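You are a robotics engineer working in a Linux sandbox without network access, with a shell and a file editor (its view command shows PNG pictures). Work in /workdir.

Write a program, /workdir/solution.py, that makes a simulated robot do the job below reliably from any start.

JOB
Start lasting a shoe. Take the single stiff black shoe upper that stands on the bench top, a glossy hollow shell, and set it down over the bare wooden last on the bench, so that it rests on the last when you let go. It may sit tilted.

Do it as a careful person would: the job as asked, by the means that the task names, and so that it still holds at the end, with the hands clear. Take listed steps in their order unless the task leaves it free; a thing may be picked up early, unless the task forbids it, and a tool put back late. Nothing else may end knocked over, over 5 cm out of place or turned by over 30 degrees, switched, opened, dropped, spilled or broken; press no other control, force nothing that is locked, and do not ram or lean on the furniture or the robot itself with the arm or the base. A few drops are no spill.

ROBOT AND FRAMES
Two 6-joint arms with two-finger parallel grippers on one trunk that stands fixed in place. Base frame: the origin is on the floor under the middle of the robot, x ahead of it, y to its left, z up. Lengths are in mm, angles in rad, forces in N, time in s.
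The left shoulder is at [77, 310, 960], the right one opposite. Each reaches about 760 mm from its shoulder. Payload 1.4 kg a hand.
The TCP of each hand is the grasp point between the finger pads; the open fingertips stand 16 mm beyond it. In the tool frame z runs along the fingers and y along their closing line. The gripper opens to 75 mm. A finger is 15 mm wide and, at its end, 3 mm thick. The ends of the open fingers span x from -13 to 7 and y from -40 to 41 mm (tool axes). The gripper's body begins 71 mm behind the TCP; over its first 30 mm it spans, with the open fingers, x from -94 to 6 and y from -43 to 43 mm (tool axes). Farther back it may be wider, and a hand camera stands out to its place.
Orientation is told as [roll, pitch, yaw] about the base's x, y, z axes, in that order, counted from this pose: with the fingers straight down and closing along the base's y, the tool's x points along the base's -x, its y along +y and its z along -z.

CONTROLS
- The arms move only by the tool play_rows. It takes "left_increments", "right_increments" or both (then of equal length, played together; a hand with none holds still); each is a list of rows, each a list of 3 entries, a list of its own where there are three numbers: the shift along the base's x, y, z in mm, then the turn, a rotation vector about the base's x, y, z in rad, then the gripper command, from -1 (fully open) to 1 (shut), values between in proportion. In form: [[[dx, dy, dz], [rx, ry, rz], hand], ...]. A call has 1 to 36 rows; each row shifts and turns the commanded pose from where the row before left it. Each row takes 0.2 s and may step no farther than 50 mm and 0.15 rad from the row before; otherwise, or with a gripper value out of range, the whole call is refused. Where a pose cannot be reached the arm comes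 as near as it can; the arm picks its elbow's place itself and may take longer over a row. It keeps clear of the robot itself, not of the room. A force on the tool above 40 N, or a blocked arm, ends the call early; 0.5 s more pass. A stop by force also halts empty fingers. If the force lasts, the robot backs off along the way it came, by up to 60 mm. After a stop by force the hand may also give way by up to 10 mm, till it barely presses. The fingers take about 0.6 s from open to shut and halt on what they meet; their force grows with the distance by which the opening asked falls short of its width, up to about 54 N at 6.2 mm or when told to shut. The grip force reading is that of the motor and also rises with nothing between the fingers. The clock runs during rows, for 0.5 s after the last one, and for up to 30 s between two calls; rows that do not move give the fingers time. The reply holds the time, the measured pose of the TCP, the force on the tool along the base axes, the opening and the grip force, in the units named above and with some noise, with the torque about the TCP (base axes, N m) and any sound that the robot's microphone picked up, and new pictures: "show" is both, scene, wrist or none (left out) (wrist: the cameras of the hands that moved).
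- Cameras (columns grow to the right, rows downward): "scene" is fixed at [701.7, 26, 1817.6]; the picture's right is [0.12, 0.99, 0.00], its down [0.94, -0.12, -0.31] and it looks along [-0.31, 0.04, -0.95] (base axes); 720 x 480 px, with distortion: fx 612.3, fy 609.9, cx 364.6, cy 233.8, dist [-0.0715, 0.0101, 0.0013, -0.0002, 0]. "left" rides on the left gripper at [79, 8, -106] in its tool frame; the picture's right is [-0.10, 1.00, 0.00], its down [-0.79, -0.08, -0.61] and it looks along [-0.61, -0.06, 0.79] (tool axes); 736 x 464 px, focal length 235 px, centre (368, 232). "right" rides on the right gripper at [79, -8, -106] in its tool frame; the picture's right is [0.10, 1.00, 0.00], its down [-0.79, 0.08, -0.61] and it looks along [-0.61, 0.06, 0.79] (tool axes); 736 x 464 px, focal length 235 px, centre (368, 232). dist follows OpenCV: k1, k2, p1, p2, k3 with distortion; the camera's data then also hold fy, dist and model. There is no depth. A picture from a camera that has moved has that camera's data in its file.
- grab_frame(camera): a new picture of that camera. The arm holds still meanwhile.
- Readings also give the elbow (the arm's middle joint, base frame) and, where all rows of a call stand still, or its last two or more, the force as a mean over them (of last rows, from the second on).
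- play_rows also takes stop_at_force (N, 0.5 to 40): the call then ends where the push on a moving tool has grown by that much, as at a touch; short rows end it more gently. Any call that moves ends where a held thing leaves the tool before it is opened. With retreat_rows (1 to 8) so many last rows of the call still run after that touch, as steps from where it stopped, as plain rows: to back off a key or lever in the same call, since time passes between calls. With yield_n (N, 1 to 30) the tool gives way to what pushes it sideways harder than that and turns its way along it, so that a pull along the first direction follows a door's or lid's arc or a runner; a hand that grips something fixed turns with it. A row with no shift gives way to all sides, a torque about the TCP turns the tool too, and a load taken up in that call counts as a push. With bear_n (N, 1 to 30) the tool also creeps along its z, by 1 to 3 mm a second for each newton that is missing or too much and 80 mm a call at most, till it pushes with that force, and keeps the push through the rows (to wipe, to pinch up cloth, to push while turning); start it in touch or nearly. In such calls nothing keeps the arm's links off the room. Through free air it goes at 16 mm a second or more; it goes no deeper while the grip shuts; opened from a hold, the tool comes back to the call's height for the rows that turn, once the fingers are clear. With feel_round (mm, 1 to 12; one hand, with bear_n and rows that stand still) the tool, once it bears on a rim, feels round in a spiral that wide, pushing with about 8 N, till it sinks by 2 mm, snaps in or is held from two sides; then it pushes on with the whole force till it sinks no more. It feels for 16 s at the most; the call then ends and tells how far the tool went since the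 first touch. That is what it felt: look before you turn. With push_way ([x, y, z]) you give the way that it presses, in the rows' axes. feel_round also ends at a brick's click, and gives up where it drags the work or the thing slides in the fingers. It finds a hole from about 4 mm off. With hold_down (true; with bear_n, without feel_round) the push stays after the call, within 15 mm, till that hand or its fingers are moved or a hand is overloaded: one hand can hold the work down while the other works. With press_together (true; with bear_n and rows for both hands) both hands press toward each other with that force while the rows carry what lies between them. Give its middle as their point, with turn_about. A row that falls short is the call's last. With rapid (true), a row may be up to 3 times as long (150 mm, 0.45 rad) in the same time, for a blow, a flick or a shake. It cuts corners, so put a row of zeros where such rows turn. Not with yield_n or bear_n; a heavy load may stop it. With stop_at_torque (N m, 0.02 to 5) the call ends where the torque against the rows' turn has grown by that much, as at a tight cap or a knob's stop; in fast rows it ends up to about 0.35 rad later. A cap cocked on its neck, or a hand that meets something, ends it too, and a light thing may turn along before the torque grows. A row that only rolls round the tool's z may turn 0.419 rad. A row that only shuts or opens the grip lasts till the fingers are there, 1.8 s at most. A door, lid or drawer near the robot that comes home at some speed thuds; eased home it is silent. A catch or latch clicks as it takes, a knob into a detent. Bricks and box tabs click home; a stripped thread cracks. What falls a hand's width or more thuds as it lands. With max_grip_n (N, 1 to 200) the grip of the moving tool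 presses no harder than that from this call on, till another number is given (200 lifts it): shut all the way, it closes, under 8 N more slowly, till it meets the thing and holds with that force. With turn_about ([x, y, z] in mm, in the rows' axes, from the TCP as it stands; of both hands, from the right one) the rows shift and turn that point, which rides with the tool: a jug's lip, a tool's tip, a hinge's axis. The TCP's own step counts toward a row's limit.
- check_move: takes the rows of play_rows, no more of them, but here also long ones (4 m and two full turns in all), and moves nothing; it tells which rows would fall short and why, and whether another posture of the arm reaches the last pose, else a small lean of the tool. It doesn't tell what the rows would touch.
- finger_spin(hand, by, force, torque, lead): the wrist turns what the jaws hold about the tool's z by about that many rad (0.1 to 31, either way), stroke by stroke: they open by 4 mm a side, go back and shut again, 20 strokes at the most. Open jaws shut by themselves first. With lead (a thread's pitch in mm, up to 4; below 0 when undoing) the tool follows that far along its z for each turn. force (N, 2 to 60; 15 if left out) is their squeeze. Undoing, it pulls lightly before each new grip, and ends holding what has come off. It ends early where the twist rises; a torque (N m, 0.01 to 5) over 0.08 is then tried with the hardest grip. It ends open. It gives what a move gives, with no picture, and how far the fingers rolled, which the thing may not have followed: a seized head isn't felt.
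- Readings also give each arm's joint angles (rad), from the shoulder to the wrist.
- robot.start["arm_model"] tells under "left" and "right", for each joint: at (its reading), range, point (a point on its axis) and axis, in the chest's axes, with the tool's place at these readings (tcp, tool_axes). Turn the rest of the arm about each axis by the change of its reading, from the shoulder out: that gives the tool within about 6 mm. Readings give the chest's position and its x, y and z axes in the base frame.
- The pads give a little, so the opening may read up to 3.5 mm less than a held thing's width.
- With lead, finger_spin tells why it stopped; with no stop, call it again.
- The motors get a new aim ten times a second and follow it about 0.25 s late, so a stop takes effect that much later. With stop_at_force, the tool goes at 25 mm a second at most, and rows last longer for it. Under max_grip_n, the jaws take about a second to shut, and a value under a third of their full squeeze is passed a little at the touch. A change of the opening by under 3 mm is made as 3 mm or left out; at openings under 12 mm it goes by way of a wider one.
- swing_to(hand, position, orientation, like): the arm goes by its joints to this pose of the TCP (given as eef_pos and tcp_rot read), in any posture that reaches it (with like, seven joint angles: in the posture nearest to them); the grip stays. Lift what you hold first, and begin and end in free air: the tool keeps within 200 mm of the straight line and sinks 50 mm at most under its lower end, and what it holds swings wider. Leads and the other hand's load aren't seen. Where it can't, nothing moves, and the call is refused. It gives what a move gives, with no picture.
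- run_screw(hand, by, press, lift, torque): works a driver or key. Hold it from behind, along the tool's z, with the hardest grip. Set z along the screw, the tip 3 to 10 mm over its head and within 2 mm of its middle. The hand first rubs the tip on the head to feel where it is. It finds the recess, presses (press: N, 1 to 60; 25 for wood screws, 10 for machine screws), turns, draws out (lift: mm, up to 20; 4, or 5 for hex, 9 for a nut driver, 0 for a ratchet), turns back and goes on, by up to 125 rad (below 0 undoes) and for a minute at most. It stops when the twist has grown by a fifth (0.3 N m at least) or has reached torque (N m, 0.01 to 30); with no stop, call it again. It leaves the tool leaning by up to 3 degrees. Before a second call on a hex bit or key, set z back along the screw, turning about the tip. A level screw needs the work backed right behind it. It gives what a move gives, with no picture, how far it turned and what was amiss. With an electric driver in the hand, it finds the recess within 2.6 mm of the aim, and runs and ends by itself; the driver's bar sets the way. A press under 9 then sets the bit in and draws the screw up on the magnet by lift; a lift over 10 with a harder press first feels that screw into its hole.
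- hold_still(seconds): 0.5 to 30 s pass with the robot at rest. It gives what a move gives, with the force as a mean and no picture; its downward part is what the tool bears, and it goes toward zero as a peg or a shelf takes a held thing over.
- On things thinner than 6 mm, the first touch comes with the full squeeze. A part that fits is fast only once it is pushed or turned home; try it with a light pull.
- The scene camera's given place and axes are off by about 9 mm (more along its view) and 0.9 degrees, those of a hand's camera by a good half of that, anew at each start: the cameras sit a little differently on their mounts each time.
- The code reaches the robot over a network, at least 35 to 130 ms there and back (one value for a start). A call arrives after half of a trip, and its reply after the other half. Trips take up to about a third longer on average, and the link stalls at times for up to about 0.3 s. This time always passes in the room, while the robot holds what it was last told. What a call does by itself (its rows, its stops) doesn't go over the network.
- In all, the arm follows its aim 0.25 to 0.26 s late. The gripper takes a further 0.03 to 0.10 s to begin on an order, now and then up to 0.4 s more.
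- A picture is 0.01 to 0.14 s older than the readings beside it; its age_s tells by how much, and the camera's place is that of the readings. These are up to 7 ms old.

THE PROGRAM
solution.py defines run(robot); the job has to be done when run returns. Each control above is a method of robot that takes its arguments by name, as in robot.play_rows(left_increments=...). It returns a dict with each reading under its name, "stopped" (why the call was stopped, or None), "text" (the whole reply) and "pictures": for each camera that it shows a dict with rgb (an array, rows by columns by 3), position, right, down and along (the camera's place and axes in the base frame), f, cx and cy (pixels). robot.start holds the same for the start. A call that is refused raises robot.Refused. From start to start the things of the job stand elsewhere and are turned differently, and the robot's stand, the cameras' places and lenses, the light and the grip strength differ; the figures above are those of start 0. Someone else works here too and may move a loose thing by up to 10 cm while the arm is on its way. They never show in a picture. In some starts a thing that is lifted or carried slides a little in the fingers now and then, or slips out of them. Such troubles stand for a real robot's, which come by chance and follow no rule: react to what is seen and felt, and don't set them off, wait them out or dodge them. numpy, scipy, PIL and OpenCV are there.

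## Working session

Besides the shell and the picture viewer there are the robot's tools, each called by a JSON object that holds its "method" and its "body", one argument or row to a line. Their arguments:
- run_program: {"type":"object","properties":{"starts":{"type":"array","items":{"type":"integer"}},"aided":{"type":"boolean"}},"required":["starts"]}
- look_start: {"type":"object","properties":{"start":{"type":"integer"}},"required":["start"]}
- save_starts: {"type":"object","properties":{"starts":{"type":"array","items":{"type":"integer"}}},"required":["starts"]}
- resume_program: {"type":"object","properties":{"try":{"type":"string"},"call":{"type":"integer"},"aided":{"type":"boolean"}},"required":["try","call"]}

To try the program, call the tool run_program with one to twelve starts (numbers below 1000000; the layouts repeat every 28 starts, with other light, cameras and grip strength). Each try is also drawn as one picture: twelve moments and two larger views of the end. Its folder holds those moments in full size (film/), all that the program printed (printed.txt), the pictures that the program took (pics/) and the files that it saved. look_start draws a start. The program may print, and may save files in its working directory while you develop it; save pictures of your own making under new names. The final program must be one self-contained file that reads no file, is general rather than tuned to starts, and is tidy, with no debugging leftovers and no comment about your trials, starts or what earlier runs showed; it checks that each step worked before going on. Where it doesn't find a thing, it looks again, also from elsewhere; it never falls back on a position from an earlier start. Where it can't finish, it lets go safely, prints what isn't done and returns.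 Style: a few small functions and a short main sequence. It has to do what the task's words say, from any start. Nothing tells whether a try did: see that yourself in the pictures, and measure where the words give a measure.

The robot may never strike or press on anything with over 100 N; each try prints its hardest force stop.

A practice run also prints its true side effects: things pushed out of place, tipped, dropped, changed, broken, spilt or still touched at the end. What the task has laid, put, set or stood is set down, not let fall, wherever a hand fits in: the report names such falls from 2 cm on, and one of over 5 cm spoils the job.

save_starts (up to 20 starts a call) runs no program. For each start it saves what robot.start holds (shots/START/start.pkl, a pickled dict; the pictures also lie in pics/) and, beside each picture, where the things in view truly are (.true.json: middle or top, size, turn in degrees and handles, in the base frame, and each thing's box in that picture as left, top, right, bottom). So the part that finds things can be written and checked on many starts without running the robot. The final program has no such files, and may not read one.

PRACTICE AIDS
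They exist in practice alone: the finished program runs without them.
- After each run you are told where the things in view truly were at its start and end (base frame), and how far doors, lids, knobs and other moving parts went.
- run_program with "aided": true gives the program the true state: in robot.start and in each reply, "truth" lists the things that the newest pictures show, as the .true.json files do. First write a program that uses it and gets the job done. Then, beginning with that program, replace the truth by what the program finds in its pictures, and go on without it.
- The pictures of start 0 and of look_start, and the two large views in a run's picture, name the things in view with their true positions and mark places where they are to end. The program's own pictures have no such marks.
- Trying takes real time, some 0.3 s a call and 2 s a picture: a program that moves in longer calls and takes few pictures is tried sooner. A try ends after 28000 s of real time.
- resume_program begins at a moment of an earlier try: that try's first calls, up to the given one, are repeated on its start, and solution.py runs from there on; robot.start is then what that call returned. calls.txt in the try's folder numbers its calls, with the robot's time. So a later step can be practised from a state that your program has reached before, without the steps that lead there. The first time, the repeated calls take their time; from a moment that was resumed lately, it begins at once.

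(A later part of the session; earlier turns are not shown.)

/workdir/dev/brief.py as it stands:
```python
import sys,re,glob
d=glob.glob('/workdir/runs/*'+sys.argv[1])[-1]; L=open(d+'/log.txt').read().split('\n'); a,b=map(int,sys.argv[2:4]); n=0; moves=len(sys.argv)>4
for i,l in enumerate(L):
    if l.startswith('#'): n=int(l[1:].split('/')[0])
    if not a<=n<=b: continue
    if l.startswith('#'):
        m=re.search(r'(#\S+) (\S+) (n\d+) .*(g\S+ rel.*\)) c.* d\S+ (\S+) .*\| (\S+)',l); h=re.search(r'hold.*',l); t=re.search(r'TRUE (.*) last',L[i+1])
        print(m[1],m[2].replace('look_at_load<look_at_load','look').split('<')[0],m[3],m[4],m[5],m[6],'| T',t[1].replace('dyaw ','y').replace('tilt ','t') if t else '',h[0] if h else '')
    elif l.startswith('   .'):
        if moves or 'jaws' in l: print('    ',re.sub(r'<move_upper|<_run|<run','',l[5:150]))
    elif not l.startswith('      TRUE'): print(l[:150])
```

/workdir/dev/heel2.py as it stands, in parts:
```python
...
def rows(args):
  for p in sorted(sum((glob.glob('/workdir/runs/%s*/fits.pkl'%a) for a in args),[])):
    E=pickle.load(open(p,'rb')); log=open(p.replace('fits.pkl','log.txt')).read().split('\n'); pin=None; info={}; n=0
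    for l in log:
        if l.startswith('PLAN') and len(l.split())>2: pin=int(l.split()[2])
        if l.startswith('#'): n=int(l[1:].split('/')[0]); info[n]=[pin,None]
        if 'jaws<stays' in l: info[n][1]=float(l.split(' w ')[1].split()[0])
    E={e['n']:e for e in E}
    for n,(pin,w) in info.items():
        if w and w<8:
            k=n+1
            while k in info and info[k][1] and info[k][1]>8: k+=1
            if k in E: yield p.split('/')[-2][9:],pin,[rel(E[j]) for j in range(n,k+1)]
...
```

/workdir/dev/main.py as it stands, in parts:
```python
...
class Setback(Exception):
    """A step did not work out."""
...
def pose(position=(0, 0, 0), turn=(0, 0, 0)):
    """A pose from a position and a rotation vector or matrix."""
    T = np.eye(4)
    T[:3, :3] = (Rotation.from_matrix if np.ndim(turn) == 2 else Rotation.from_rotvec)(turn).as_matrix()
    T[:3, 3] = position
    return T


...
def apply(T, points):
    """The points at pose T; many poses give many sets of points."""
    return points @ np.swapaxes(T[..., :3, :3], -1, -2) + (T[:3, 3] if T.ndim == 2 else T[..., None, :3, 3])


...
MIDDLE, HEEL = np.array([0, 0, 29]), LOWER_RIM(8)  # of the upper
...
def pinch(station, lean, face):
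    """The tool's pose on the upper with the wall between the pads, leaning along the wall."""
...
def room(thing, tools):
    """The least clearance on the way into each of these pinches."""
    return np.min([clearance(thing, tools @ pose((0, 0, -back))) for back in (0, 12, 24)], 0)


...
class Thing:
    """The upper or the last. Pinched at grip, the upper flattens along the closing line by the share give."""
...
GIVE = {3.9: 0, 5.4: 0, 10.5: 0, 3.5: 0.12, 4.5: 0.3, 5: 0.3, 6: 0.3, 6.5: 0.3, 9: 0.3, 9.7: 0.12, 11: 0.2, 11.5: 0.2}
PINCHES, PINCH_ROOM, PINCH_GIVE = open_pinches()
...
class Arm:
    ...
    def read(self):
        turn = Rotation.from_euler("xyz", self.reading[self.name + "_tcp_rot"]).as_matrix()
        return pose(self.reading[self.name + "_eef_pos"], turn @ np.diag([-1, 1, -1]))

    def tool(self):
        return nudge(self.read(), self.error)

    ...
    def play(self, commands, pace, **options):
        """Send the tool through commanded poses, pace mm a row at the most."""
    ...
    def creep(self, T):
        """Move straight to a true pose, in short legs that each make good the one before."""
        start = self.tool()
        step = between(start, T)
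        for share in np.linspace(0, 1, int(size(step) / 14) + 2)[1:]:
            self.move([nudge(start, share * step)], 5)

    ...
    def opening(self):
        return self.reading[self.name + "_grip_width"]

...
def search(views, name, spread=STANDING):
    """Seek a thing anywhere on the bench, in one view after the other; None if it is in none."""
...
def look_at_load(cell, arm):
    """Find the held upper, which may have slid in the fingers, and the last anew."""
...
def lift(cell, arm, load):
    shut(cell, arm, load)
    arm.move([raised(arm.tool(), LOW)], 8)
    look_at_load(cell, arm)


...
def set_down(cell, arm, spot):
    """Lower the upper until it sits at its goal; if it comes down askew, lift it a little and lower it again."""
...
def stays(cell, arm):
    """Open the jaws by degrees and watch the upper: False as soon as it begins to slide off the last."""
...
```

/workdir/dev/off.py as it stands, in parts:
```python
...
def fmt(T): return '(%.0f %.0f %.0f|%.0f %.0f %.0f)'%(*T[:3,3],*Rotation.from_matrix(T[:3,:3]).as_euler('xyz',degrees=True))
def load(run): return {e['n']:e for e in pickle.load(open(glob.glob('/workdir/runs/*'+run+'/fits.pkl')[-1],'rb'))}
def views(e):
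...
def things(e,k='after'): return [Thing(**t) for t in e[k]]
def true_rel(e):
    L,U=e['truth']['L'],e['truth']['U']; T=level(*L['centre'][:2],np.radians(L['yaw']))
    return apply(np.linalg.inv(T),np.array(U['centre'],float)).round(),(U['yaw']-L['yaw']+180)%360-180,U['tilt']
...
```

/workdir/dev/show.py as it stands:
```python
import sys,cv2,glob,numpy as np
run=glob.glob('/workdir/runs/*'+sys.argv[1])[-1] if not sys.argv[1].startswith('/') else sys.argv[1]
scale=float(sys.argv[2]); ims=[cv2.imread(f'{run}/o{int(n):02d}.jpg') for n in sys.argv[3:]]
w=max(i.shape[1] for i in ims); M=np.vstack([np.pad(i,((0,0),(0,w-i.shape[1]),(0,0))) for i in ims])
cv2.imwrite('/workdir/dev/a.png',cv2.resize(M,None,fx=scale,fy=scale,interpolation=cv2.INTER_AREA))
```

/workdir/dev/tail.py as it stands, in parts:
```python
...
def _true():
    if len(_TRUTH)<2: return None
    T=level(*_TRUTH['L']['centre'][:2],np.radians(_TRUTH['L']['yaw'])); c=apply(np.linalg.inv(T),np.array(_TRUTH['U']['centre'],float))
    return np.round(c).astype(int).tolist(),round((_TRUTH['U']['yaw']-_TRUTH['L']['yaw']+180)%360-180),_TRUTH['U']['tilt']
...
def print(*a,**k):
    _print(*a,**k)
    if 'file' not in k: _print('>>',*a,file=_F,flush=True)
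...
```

View /workdir/dev/a.png

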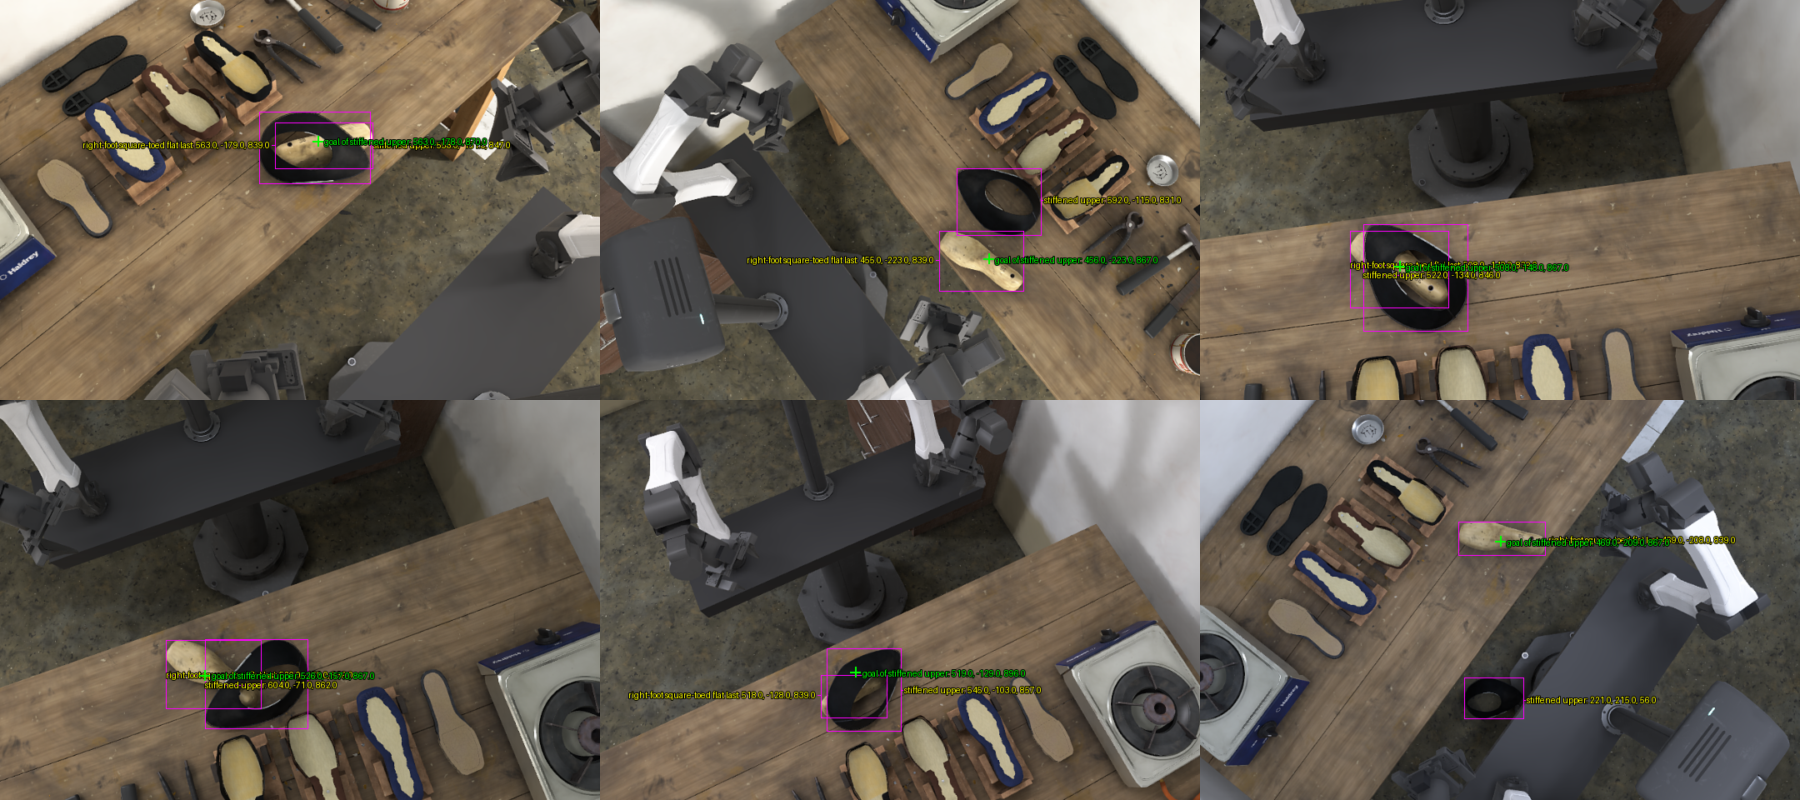

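```bash
cd /workdir/dev; python3 brief.py 033_start70012 17 40 | cut -c1-190; grep "^#2/" ../runs/033_start70010/log.txt;  python3 show.py 033_start70010 0.62 2 5
```

```text
#17/101 caught n7 g0.00 rel(221 -84 2|0 0 41) 0.74 0.83 | T c[220, -80, 29] y48 t0 
     102 115.1 jaws<shut<let_go l 3 [529.1, 55.1, 957.0] F [-2.3, 2.1, 0.2] w 0.0 31.8 
#18/108 survey n1 g0.00 rel(218 -86 1|-0 0 47) 0.91 0.96 | T c[220, -80, 29] y48 t0 
PLAN left 14 None near/far 390 660
     109 127.3 jaws<pick l 3 [237.7, 250.6, 1105.6] F [1.0, -0.5, 0.2] w 26.4 0.0 
#19/114 pick n1 g0.00 rel(218 -85 1|0 -0 46) 0.93 0.88 | T c[220, -80, 29] y48 t0 
#20/118 pick n1 g0.00 rel(220 -86 1|-0 -0 46) 0.93 0.88 | T c[220, -80, 29] y48 t0 
#21/126 pick n1 g0.00 rel(221 -87 1|-0 0 46) 0.89 0.99 | T c[220, -80, 29] y48 t0 
     127 145.6 jaws<shut<lift l 3 [613.4, 118.6, 863.7] F [-0.9, 0.3, 0.6] w 1.6 24.0 
#22/131 lift n1 g0.00 rel(230 -86 28|-3 -4 41) 0.97 0.96 | T c[229, -81, 56] y43 t5 hold(-1 -1 0|-2 1 -6)
#23/135 carry n1 g0.03 rel(133 -5 97|-0 -1 13) 0.97 0.97 | T c[134, -3, 129] y14 t2 hold(-3 -1 1|-1 -0 -6)
#24/139 carry n1 g0.04 rel(16 5 98|-1 -1 3) 0.94 0.94 | T c[16, 4, 129] y4 t2 hold(-4 -1 2|-1 -0 -6)
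#25/146 set_down n1 g0.02 rel(11 9 80|8 15 0) 0.96 0.87 | T c[20, 6, 108] y3 t18 hold(-3 -1 0|-2 0 -6)
#26/151 set_down n1 g0.05 rel(14 7 56|7 15 2) 0.96 0.92 | T c[22, 2, 85] y3 t18 hold(-5 -1 1|-1 -1 -6)
#27/158 set_down n1 g0.04 rel(15 8 45|7 15 1) 0.95 0.94 | T c[23, 4, 73] y2 t17 hold(-4 -1 1|-1 -0 -6)
#28/165 set_down n1 g0.05 rel(14 7 46|6 15 2) 0.99 0.93 | T c[24, 3, 75] y2 t18 hold(-5 -1 2|-1 -1 -6)
     166 183.2 jaws<stays<settle l 3 [561.5, -139.6, 915.2] F [-1.0, 1.2, 2.2] w 5.6 0.1 
#29/169 stays n4 g0.00 rel(13 -17 36|40 9 8) 0.91 0.71 | T c[21, -34, 57] y10 t41 
     170 185.2 jaws<let_go l 3 [565.5, -139.9, 921.9] F [-2.2, 2.1, 1.1] w 25.4 0.1 
#30/173 caught n2 g0.00 rel(10 -15 37|40 8 8) 0.90 0.71 | T c[18, -32, 57] y10 t41 
#31/177 caught n2 g0.00 rel(12 -17 36|39 9 8) 0.90 0.65 | T c[18, -32, 57] y10 t41 
#32/181 caught n2 g0.00 rel(12 -16 36|39 9 8) 0.86 0.60 | T c[18, -32, 57] y10 t41 
     182 191.4 jaws<shut<let_go l 3 [575.2, -127.2, 914.6] F [-5.4, 3.2, 0.3] w 0.0 22.4 
#33/188 survey n1 g0.00 rel(11 -16 36|40 9 8) 0.95 0.95 | T c[18, -32, 57] y10 t41 
PLAN None
>> Not done: the upper lies over the last, but leans on the bench.

#2/15 pick n8 1s U(500 243 800|0 -0 -121) g0.00 rel(302 -288 1|-0 0 109) c[302, -289, 30] d6/1 0.26 s760/760 l114/736 r132/159 | 0.65 s215/384 l0/0 r660/675
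```

View /workdir/dev/a.png

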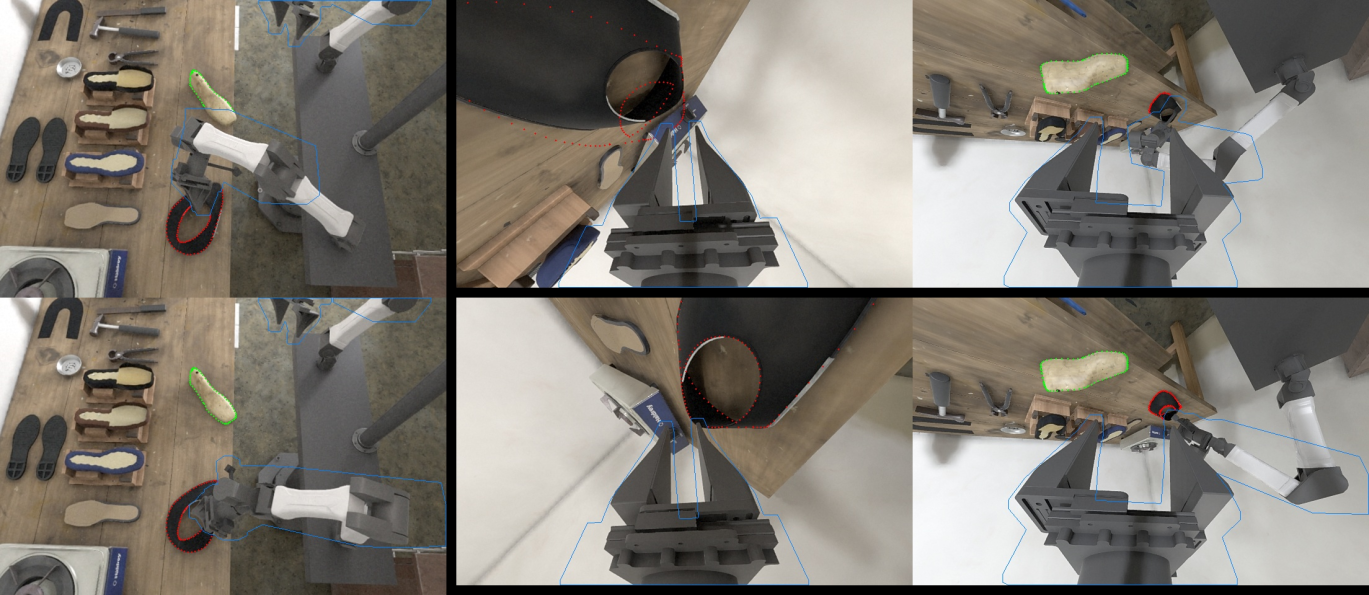

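```bash
cd /workdir/dev; cat > right.py <<'EOF'
from off import *
import sys,re
def rel(e):
    U,L=things(e); return np.linalg.inv(L.pose)@U.pose
def line(T):
    e=Rotation.from_matrix(T[:3,:3]).as_euler('xyz',degrees=True)
    return '(%2.0f %4.1f %4.1f|%3.0f %2.0f %4.1f)'%(*T[:3,3],*e)
out=[]
for p in sorted(sum((glob.glob('/workdir/runs/%s*/fits.pkl'%a) for a in sys.argv[1:]),[])):
    E=pickle.load(open(p,'rb')); log=open(p.replace('fits.pkl','log.txt')).read().split('\n'); pin=None; info={}; n=0; first=0
    for l in log:
        if l.startswith('PLAN') and len(l.split())>2: pin=int(l.split()[2]); arm=l.split()[1][0]; first=0
        if l.startswith('#'): n=int(l[1:].split('/')[0]); h=re.search('hold.*',l); info[n]=[pin,None,h[0] if h else '',arm if pin is not None else '',0]
        if 'jaws<stays' in l:
            info[n][1]=float(l.split(' w ')[1].split()[0])
            if info[n][1]<8: info[n][4]=first; first+=1
    E={e['n']:e for e in E}
    for n,(pin,w,h,arm,first) in info.items():
        if w and w<8 and 13<=pin<=19 and first==0:
            k=n+1
            while k in info and info[k][1] and info[k][1]>8: k+=1
            T=rel(E[n]); U=things(E[n])[0]
            if k in E and 4<T[1,3]<9.5:
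                c=apply(T,MIDDLE); t=true_rel(E[n])[0] if E[n]['truth'] else c*np.nan
                out.append((pin,'%6s %s%d %s g%.2f dc[%3.0f %4.1f %3.0f] %s > %s >%d %s'%(p.split('/')[-2][9:],arm,pin,line(T),U.give,*(t-c),h[4:],line(rel(E[n+1])),k-n,line(rel(E[k])))))
for _,l in sorted(out): print(l)
EOF
python3 right.py 028 029 030 031 032 033
```

```text
   147 r13 (12  6.0 47.8|  7 15  0.9) g0.02 dc[  4  1.3  -5] (-10 -2 -3|-2 10 -5) > (14  4.4 45.9| 15 14  1.0) >4 (14  4.0 45.7| 15 14  1.5)
   147 r13 (16  8.9 47.1|  7 16  1.2) g0.04 dc[  3  2.3  -5] (-2 -3 -3|-2 1 -5) > (16  8.1 45.5|  2 16  1.3) >2 (16  8.1 44.7| -4 16  1.2)
 19610 l13 (13  8.2 50.0|  6 16  0.8) g0.01 dc[nan  nan nan] (-0 -2 -2|-3 3 -5) > (14  5.4 45.9|  8 16  0.2) >4 (14  5.8 46.3|  8 16  1.1)
 39200 l13 (15  6.6 46.1|  7 15  1.0) g0.02 dc[  2  0.6  -2] (-9 -1 -2|-2 7 -7) > (15  5.4 44.2|  4 16  1.3) >4 (15  6.4 44.5|  8 16  1.8)
 42005 l14 (16  5.9 46.1|  7 16  0.8) g0.07 dc[ -0 -0.6  -1] (-5 -1 2|-1 4 -6) > (16  2.7 43.9| 12 17  0.0) >4 (17  1.6 44.0| 12 16  0.8)
 56005 l14 (16  5.4 47.8|  6 15  1.2) g0.04 dc[ -1  0.7  -1] (-3 -1 1|-1 -0 -6) > (15 -18.1 36.1| 39 10  7.6) >1 (15 -18.1 36.1| 39 10  7.6)
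 70012 l14 (14  6.8 46.4|  6 15  1.6) g0.05 dc[  2 -0.8   1] (-5 -1 2|-1 -1 -6) > (13 -17.0 36.4| 40  9  7.7) >1 (13 -17.0 36.4| 40  9  7.7)
 70016 r14 (14  7.3 44.1|  7 15  1.6) g0.06 dc[  1 -2.0   0] (-0 -2 2|0 -0 -6) > (15  6.3 43.1| 12 16  1.8) >4 (16  5.9 43.1| 12 16  1.7)
   122 r15 (13  5.7 48.0|  6 15  1.7) g0.06 dc[  1  2.2  -8] (-3 -2 -0|-1 -2 -6) > (14  5.2 49.4|  5 15  1.3) >2 (15 14.6 48.9|  5 16  9.7)
   122 r15 (13  6.5 44.3|  7 15  0.5) g0.07 dc[  2  0.9  -3] (-3 -2 -0|-1 -0 -5) > (15 15.4 45.1| 10 15  6.6) >2 (15 16.3 45.1| 10 15  7.3)
   126 r15 (14  6.6 44.9|  7 15  0.6) g0.08 dc[  2 -1.1  -3] (-1 -1 5|-0 -1 -6) > (16  5.0 46.0| 10 14  0.4) >4 (16  4.5 46.3| 10 14  0.5)
   128 r15 (14  4.2 47.5|  6 15  0.9) g0.01 dc[  2  2.8  -4] (-2 -1 -2|-2 6 -7) > (14  4.3 45.6| 10 16  1.4) >4 (14  3.7 45.3| 11 17  3.5)
   142 r15 (14  6.7 44.9|  6 15  0.4) g0.05 dc[  1  0.2  -2] (0 -1 0|-0 -1 -7) > (14  6.0 44.9|  9 15 -0.4) >4 (11  9.6 45.6| 10 15  4.3)
   147 r15 (11  7.2 46.5|  6 15  0.6) g0.05 dc[  3  2.0  -6] (-5 -2 -3|-2 -2 -6) > (14  7.5 47.5|  6 15  1.4) >4 (14  7.9 46.9|  6 16  1.9)
   147 r15 (14  7.4 45.0|  7 15  0.9) g0.06 dc[  4  1.9  -5] (-4 -2 1|-2 -2 -5) > (16  7.3 45.0|  5 15  1.3) >4 (16  7.2 44.6|  5 15  1.8)
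   150 r15 (13  6.8 47.0|  6 16  0.4) g0.15 dc[ -0 -0.7  -6] (3 -1 2|-1 -0 -8) > (11  3.7 48.6|  8 13  1.8) >4 ( 9  3.4 49.2|  7 13  1.9)
   171 r15 (15  5.2 45.6|  7 15  0.7) g0.03 dc[  4  1.2  -5] (1 -1 1|-1 -1 -6) > (17  5.2 46.0| 11 16  1.0) >4 (16  5.2 45.7| 11 16  1.7)
 11205 l15 (16  6.4 45.1|  6 15  1.0) g0.03 dc[nan  nan nan] (-6 -1 1|-0 -1 -6) > (16  6.0 42.9| 10 17  0.4) >4 (17  5.6 43.0| 10 17  0.4)
 14007 r15 (15  6.0 46.7|  6 16  0.8) g0.01 dc[nan  nan nan] (-1 -2 -3|-1 1 -6) > (16  6.8 46.3|  6 15  1.6) >4 (16  7.1 46.0|  6 15  2.0)
 53207 r15 (15  6.8 45.7|  7 15  1.4) g0.00 dc[  2  1.4  -4] (-2 -2 -3|-2 3 -5) > (16  6.8 45.4|  7 15  1.4) >4 (16  6.9 45.5|  7 15  2.2)
   140 r16 (14  7.6 47.4|  7 15  0.9) g0.03 dc[  2  0.7  -4] (-0 -1 -1|-0 0 -7) > (16  7.5 46.8|  4 15  0.2) >4 (15  7.9 46.5|  3 15  0.8)
   140 r18 (13  8.5 45.6|  7 16  0.9) g0.06 dc[  1  2.8  -4] (0 2 1|-2 -1 -5) > (14  7.9 45.8|  2 16  1.3) >2 (14  8.7 45.7| -6 15  1.7)
   150 r18 (15  7.0 47.8|  6 15  0.7) g0.06 dc[ -1  2.1  -7] (0 2 1|-2 -0 -6) > (15  5.5 48.5|  7 15  0.7) >4 (14  5.8 47.9|  7 15  0.9)
   150 r18 (16  7.5 45.5|  7 15  1.1) g0.06 dc[  2  1.7  -5] (-0 2 1|-2 0 -6) > (15  5.7 45.8|  7 15  0.9) >4 (14  6.3 45.4|  7 15  1.1)
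 44810 r18 (15  6.5 47.4|  7 15  1.0) g0.03 dc[  1  1.7  -6] (-2 3 1|-2 0 -4) > (16  4.6 47.7| 10 16  0.7) >4 (16  4.7 48.0| 12 16  0.7)
 70000 r18 (14  6.8 47.2|  7 15  1.1) g0.02 dc[  1  2.4  -4] (-3 3 -1|-2 -2 -4) > (14  6.1 46.5|  8 16  1.0) >4 (14  6.4 46.5|  8 16  0.7)
 70010 r18 (15  7.6 45.8|  7 16  0.9) g0.07 dc[ -1  2.0  -6] (2 2 2|-2 -0 -5) > (16  5.9 47.2| 11 15  0.6) >4 (15  6.3 47.1| 11 15  0.6)
 70014 r18 (15  6.8 46.2|  7 15  1.1) g0.07 dc[  2  1.5  -5] (1 3 2|-2 -1 -5) > (16  5.2 45.5|  7 16  1.1) >4 (15  5.5 44.6|  8 16  1.0)
   114 r19 (12  6.4 46.0|  7 16  1.2) g0.02 dc[  2  0.9  -3] (-5 2 -5|-4 -8 -4) > (12  5.0 44.8| 11 16  0.6) >4 (11  4.7 44.6| 11 16  0.5)
   121 r19 (14  4.9 45.9|  6 15  0.7) g0.08 dc[  1  1.2  -4] (4 2 -4|-2 1 -4) > (16  4.1 44.9| 10 17  0.9) >4 (16  4.1 44.0| 10 17  1.1)
  5602 r19 (13  6.0 47.2|  7 16  0.9) g0.02 dc[nan  nan nan] (-1 2 -1|-3 1 -4) > (13  4.8 47.3|  7 15  0.7) >4 (13  4.9 46.8|  7 16  0.7)
```

```bash
cd /workdir/dev; python3 brief.py 032_start56005 5 6 m | cut -c1-190; python3 - <<'EOF'
from off import *
choices = np.array(list(product(GIVE, np.radians(range(-50, 41, 10)), (1, -1))))
P=np.array([pinch(*c) for c in choices]); ok=room(Thing('upper',np.eye(4)),P)>7.5; choices=choices[ok]
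print([(k,c[0],round(np.degrees(c[1])),int(c[2])) for k,c in enumerate(choices[:20].tolist())])
st,mv=pickle.load(open('/workdir/runs/032_start56005/moves.pkl','rb'))
for k,o in mv:
    if 'max_grip_n' in k: print(k['max_grip_n'],o['left_grip_width'],o['left_grasp_force'],end=' | ')
EOF
python3 show.py 033_start70012 0.62 28 29; grep -l "max_grip" *.py
```

```text
#5/32 lift n1 g0.05 rel(397 124 30|-3 -2 109) 0.92 0.96 | T c[396, 128, 61] y108 t4 hold(-3 -1 0|-1 -0 -4)
     33 49.2 move<carry l 35 [495.8, -35.0, 947.2] F [-5.8, 8.3, -1.1] w 2.0 13.2 
TROUBLE 6 19 (434 -27 897|0 0 125) last (462 -143 800|-0 -0 74)
     34 51.0 move_upper l 6 [496.0, -36.7, 948.5] F [-0.9, 2.0, 0.7] w 2.0 6.0 
     35 52.2 jaws<carry l 3 [496.3, -36.6, 948.7] F [-2.1, 1.5, 1.2] w 2.0 15.7 
#6/38 carry n1 g0.06 rel(110 59 87|-1 -1 50) 0.92 0.95 | T c[109, 61, 120] y50 t2 hold(-3 -1 1|-0 -0 -5)
     39 59.4 move<carry<carry l 30 [490.5, -183.3, 961.5] F [5.8, -4.8, 1.6] w 2.0 16.1 
[(0, 3.9, -40, 1), (1, 3.9, -30, 1), (2, 3.9, -20, 1), (3, 3.9, 0, -1), (4, 3.9, 10, -1), (5, 3.9, 20, -1), (6, 5.4, -20, 1), (7, 5.4, -10, 1), (8, 5.4, 0, 1), (9, 5.4, 10, 1), (10, 5.4, 20, -1), (11, 5.4, 30, -1), (12, 5.4, 40, -1), (13, 10.5, -50, 1), (14, 10.5, -40, 1), (15, 10.5, -30, 1), (16, 10.5, -20, 1), (17, 10.5, -10, -1), (18, 10.5, 0, -1), (19, 10.5, 10, -1)]
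15 24.0 0.1 | 15 2.0 12.3 | 2.272535834810042 2.0 6.0 | 15 2.0 15.7 | 15 5.8 0.1 | 15 24.5 0.1 | 15 0.0 41.2 | 15 75.0 0.2 | 15 75.0 0.2 | 15 75.0 0.1 | 15 75.0 0.1 | 15 75.0 0.0 | exp.py
exp_trouble.py
main.py
main_v2.py
main_v3.py
t1.py
v4.py
v5.py
v6.py
```

View /workdir/dev/a.png

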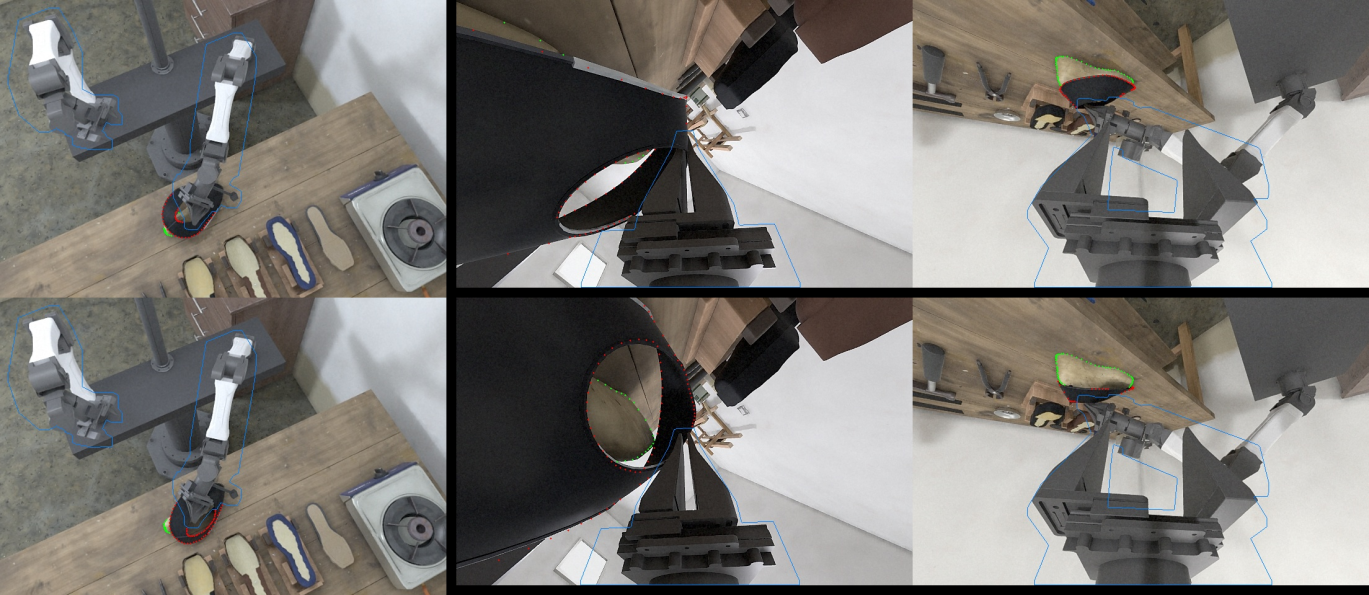

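```bash
cd /workdir/dev; cat > exp_light.py <<'EOF'
_START=int(os.getcwd().split('start')[-1])
PINCH_GIVE=np.where(np.arange(len(PINCHES))==14,0,np.maximum(PINCH_GIVE,0.25))
_N2=[_START//28]
def _row(cell):
    T=np.linalg.inv(cell.last.pose)@cell.upper.pose; e=Rotation.from_matrix(T[:3,:3]).as_euler('xyz',degrees=True)
    return '(%2.0f %4.1f %4.1f|%3.0f %2.0f %4.1f)g%.2f T%s'%(*T[:3,3],*e,cell.upper.give,str(_true()[0]).replace(',',''))
def settle(cell, arm, first_load):
    for _ in range(8):
        set_down(cell, arm, None); _N2[0]+=1; s='EXP %s '%'PL'[_N2[0]%2]+_row(cell)
        if _N2[0]%2:
            arm.play([arm.command]*8,1,max_grip_n=1); look_at_load(cell,arm); s+=' L%.0f '%arm.reading[arm.name+'_grasp_force']+_row(cell)
        ok=stays(cell, arm)
        print(s,'>',_row(cell),'w%.0f'%arm.opening(),ok,file=_F,flush=True)
        load = pose((np.linalg.inv(cell.upper.pose) @ arm.tool())[:3, 3], arm.load[:3, :3])
        if (np.linalg.inv(first_load) @ load)[2, 3] < -7 or ok and _N2[0]-_START//28>=6:
            return
        if ok:
            load=first_load; arm.creep(cell.upper.pose@load@pose((0,0,1)))
        lift(cell, arm, load)
    raise Setback("the upper does not stay on the last")
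def trim_seat(cell): pass
EOF
cat main.py tail.py exp_light.py > ../solution.py
python3 -c "
for k,lay in [(8,5),(9,5),(10,5),(8,12),(9,12),(8,7),(9,7),(8,16),(9,16),(8,10),(9,0),(8,2)]: print(28*k+lay,end=', ')"
```

```text
229, 257, 285, 236, 264, 231, 259, 240, 268, 234, 252, 226, 
```

{"method": "run_program", "body": {
  "starts": [229,257,285,236,264,231,259,240,268,234,252,226],
  "aided": true
}}

```text
start 229: the program ran to its end; ended at 330 s after 376 calls; force stops 0; side effects: none; picture: runs/034_start229/film.png
truly, at the start (base frame, mm): stiffened upper middle [458.0, 269.0, 829.0], turned -176.0 degrees; right-foot square-toed flat last middle [461.0, -139.0, 839.0], turned 73.0 degrees; lasting margin middle [671.0, -148.0, 900.0], its own corners [[740.0, -120.0, 887.0], [622.0, -119.0, 914.0], [622.0, -172.0, 914.0], [740.0, -187.0, 887.0]], 44% lying open; pincer handle middle [730.0, -285.0, 809.0], turned to 10.0 degrees (shut 0.0, open 42.0); pincers middle [728.0, -306.0, 809.0], turned 9.0 degrees; shoe on its last middle [740.0, -149.0, 853.0], turned 180.0 degrees; lasting margin middle [671.0, -2.0, 901.0], its own corners [[740.0, 37.0, 887.0], [622.0, 22.0, 915.0], [622.0, -31.0, 916.0], [740.0, -30.0, 887.0]], 49% lying open; shoe hammer middle [775.0, -424.0, 814.0], turned -7.0 degrees; flat file middle [768.0, -527.0, 807.0], turned 4.0 degrees; bench stove knob middle [650.0, 558.0, 858.0], turned to 0.0 degrees (shut 0.0, open 150.0); glue tin middle [680.0, -640.0, 837.0], turned -80.0 degrees
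truly, at the end (base frame, mm): stiffened upper middle [471.0, -119.0, 869.0], turned 75.0 degrees; right-foot square-toed flat last middle [460.0, -139.0, 839.0], turned 73.0 degrees
truly, parts that move: pincer handle turns from 0 (shut) to 42 (open) degrees: 10 at the start, 10 to 10 on the way, 10 at the end; bench stove knob turns from 0 (shut) to 150 (open) degrees: 0 at the start, 0 to 0 on the way, 0 at the end
The upper rests on the last.

start 257: the program ran to its end; ended at 201 s after 216 calls; force stops 0; side effects: none; picture: runs/034_start257/film.png
truly, at the start (base frame, mm): stiffened upper middle [458.0, 269.0, 829.0], turned -176.0 degrees; right-foot square-toed flat last middle [460.0, -139.0, 839.0], turned 73.0 degrees; lasting margin middle [671.0, -2.0, 901.0], its own corners [[740.0, 37.0, 887.0], [622.0, 22.0, 915.0], [622.0, -31.0, 916.0], [740.0, -31.0, 887.0]], 49% lying open; lasting margin middle [671.0, -148.0, 900.0], its own corners [[740.0, -120.0, 887.0], [622.0, -119.0, 914.0], [622.0, -172.0, 914.0], [740.0, -188.0, 887.0]], 44% lying open; bench stove knob middle [650.0, 558.0, 858.0], turned to 0.0 degrees (shut 0.0, open 150.0)
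truly, at the end (base frame, mm): stiffened upper middle [463.0, -117.0, 869.0], turned 75.0 degrees; right-foot square-toed flat last middle [459.0, -140.0, 839.0], turned 74.0 degrees
truly, parts that move: bench stove knob turns from 0 (shut) to 150 (open) degrees: 0 at the start, 0 to 0 on the way, 0 at the end; pincer handle turns from 0 (shut) to 42 (open) degrees: 10 at the start, 10 to 10 on the way, 10 at the end; heel tack slides from 0 (shut) to 10 (open) mm: 0 at the start, 0 to 0 on the way, 0 at the end
The upper rests on the last.

start 285: the program ran to its end; ended at 233 s after 258 calls; force stops 0; side effects: none; picture: runs/034_start285/film.png
truly, at the start (base frame, mm): stiffened upper middle [458.0, 269.0, 829.0], turned -176.0 degrees; right-foot square-toed flat last middle [460.0, -139.0, 839.0], turned 73.0 degrees; lasting margin middle [671.0, -148.0, 900.0], its own corners [[740.0, -120.0, 887.0], [622.0, -119.0, 914.0], [622.0, -172.0, 914.0], [740.0, -188.0, 887.0]], 44% lying open; lasting margin middle [671.0, -2.0, 901.0], its own corners [[740.0, 37.0, 887.0], [622.0, 22.0, 915.0], [622.0, -31.0, 916.0], [740.0, -31.0, 887.0]], 49% lying open
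truly, at the end (base frame, mm): stiffened upper middle [468.0, -112.0, 867.0], turned 76.0 degrees; right-foot square-toed flat last middle [460.0, -139.0, 839.0], turned 73.0 degrees
truly, parts that move: bench stove knob turns from 0 (shut) to 150 (open) degrees: 0 at the start, 0 to 0 on the way, 0 at the end; pincer handle turns from 0 (shut) to 42 (open) degrees: 10 at the start, 10 to 10 on the way, 10 at the end
Setback: the upper was not found
The upper rests on the last.

start 236: the program ran to its end; ended at 391 s after 420 calls; force stops 0; side effects: none; picture: runs/034_start236/film.png
truly, at the start (base frame, mm): stiffened upper middle [553.0, 145.0, 829.0], turned 77.0 degrees; right-foot square-toed flat last middle [518.0, -128.0, 839.0], turned 103.0 degrees
truly, at the end (base frame, mm): stiffened upper middle [505.0, -106.0, 870.0], turned 106.0 degrees; right-foot square-toed flat last middle [518.0, -126.0, 839.0], turned 103.0 degrees
truly, parts that move: bench stove knob turns from 0 (shut) to 150 (open) degrees: 0 at the start, 0 to 0 on the way, 0 at the end; pincer handle turns from 0 (shut) to 42 (open) degrees: 10 at the start, 10 to 10 on the way, 10 at the end; heel tack slides from 0 (shut) to 10 (open) mm: 0 at the start, 0 to 0 on the way, 0 at the end
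The upper rests on the last.

start 264: the program ran to its end; ended at 337 s after 401 calls; force stops 0; side effects: none; picture: runs/034_start264/film.png
truly, at the start (base frame, mm): stiffened upper middle [553.0, 145.0, 829.0], turned 77.0 degrees; right-foot square-toed flat last middle [518.0, -128.0, 839.0], turned 103.0 degrees
truly, at the end (base frame, mm): stiffened upper middle [507.0, -105.0, 869.0], turned 106.0 degrees; right-foot square-toed flat last middle [518.0, -128.0, 839.0], turned 103.0 degrees
truly, parts that move: bench stove knob turns from 0 (shut) to 150 (open) degrees: 0 at the start, 0 to 0 on the way, 0 at the end; pincer handle turns from 0 (shut) to 42 (open) degrees: 10 at the start, 10 to 10 on the way, 10 at the end; heel tack slides from 0 (shut) to 10 (open) mm: 0 at the start, 0 to 0 on the way, 0 at the end
The upper rests on the last.

start 231: the program ran to its end; ended at 305 s after 373 calls; force stops 0; side effects: none; picture: runs/034_start231/film.png
truly, at the start (base frame, mm): stiffened upper middle [557.0, 26.0, 829.0], turned 97.0 degrees; right-foot square-toed flat last middle [528.0, -277.0, 839.0], turned 138.0 degrees
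truly, at the end (base frame, mm): stiffened upper middle [507.0, -263.0, 869.0], turned 141.0 degrees; right-foot square-toed flat last middle [528.0, -277.0, 839.0], turned 138.0 degrees
truly, parts that move: pincer handle turns from 0 (shut) to 42 (open) degrees: 10 at the start, 10 to 10 on the way, 10 at the end
The upper rests on the last.

start 259: the program ran to its end; ended at 296 s after 366 calls; force stops 0; side effects: none; picture: runs/034_start259/film.png
truly, at the start (base frame, mm): stiffened upper middle [557.0, 26.0, 829.0], turned 97.0 degrees; right-foot square-toed flat last middle [528.0, -277.0, 839.0], turned 138.0 degrees
truly, at the end (base frame, mm): stiffened upper middle [507.0, -260.0, 868.0], turned 143.0 degrees; right-foot square-toed flat last middle [528.0, -277.0, 839.0], turned 138.0 degrees
truly, parts that move: pincer handle turns from 0 (shut) to 42 (open) degrees: 10 at the start, 10 to 10 on the way, 10 at the end
The upper rests on the last.

start 240: the program ran to its end; ended at 413 s after 450 calls; force stops 0; side effects: none; picture: runs/034_start240/film.png
truly, at the start (base frame, mm): stiffened upper middle [560.0, 295.0, 829.0], turned 96.0 degrees; right-foot square-toed flat last middle [482.0, -158.0, 839.0], turned -150.0 degrees
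truly, at the end (base frame, mm): stiffened upper middle [470.0, -176.0, 869.0], turned -151.0 degrees; right-foot square-toed flat last middle [488.0, -158.0, 839.0], turned -152.0 degrees
truly, parts that move: bench stove knob turns from 0 (shut) to 150 (open) degrees: 0 at the start, 0 to 0 on the way, 0 at the end; pincer handle turns from 0 (shut) to 42 (open) degrees: 10 at the start, 10 to 10 on the way, 10 at the end
The upper rests on the last.

start 268: the program ran to its end; ended at 440 s after 465 calls; force stops 0; side effects: none; picture: runs/034_start268/film.png
truly, at the start (base frame, mm): stiffened upper middle [560.0, 295.0, 829.0], turned 96.0 degrees; right-foot square-toed flat last middle [482.0, -158.0, 839.0], turned -150.0 degrees
truly, at the end (base frame, mm): stiffened upper middle [458.0, -165.0, 868.0], turned -151.0 degrees; right-foot square-toed flat last middle [482.0, -158.0, 839.0], turned -150.0 degrees
truly, parts that move: bench stove knob turns from 0 (shut) to 150 (open) degrees: 0 at the start, 0 to 0 on the way, 0 at the end; pincer handle turns from 0 (shut) to 42 (open) degrees: 10 at the start, 10 to 10 on the way, 10 at the end
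Setback: the upper was not found
The upper rests on the last.

start 234: the program ran to its end; ended at 353 s after 414 calls; force stops 0; side effects: none; picture: runs/034_start234/film.png
truly, at the start (base frame, mm): stiffened upper middle [499.0, 238.0, 829.0], turned -120.0 degrees; right-foot square-toed flat last middle [471.0, -174.0, 839.0], turned 129.0 degrees
truly, at the end (base frame, mm): stiffened upper middle [454.0, -157.0, 869.0], turned 131.0 degrees; right-foot square-toed flat last middle [471.0, -174.0, 839.0], turned 128.0 degrees
truly, parts that move: bench stove knob turns from 0 (shut) to 150 (open) degrees: 0 at the start, 0 to 0 on the way, 0 at the end; pincer handle turns from 0 (shut) to 42 (open) degrees: 10 at the start, 10 to 10 on the way, 10 at the end
Setback: the upper is not between the fingers
The upper rests on the last.

start 252: the program ran to its end; ended at 348 s after 375 calls; force stops 0; side effects: none; picture: runs/034_start252/film.png
truly, at the start (base frame, mm): stiffened upper middle [503.0, 181.0, 829.0], turned 149.0 degrees; right-foot square-toed flat last middle [458.0, -217.0, 839.0], turned 107.0 degrees
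truly, at the end (base frame, mm): stiffened upper middle [448.0, -196.0, 869.0], turned 105.0 degrees; right-foot square-toed flat last middle [458.0, -219.0, 839.0], turned 104.0 degrees
truly, parts that move: bench stove knob turns from 0 (shut) to 150 (open) degrees: 0 at the start, 0 to 0 on the way, 0 at the end; pincer handle turns from 0 (shut) to 42 (open) degrees: 10 at the start, 10 to 10 on the way, 10 at the end
The upper rests on the last.

start 226: the program ran to its end; ended at 294 s after 270 calls; force stops 0; side effects: none; picture: runs/034_start226/film.png
truly, at the start (base frame, mm): stiffened upper middle [502.0, 130.0, 829.0], turned -7.0 degrees; right-foot square-toed flat last middle [455.0, -223.0, 839.0], turned 108.0 degrees; lasting margin middle [721.0, -102.0, 901.0], its own corners [[790.0, -63.0, 887.0], [672.0, -78.0, 915.0], [672.0, -131.0, 916.0], [790.0, -131.0, 887.0]], 49% lying open; lasting margin middle [721.0, -248.0, 900.0], its own corners [[790.0, -220.0, 887.0], [672.0, -219.0, 914.0], [672.0, -272.0, 914.0], [790.0, -288.0, 887.0]], 44% lying open
truly, at the end (base frame, mm): stiffened upper middle [451.0, -195.0, 867.0], turned 108.0 degrees; right-foot square-toed flat last middle [455.0, -223.0, 839.0], turned 108.0 degrees
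truly, parts that move: bench stove knob turns from 0 (shut) to 150 (open) degrees: 0 at the start, 0 to 0 on the way, 0 at the end; pincer handle turns from 0 (shut) to 42 (open) degrees: 10 at the start, 10 to 10 on the way, 10 at the end
Setback: the fingers do not get round the wall
Setback: the goal is out of reach with this pinch
The upper rests on the last.
```

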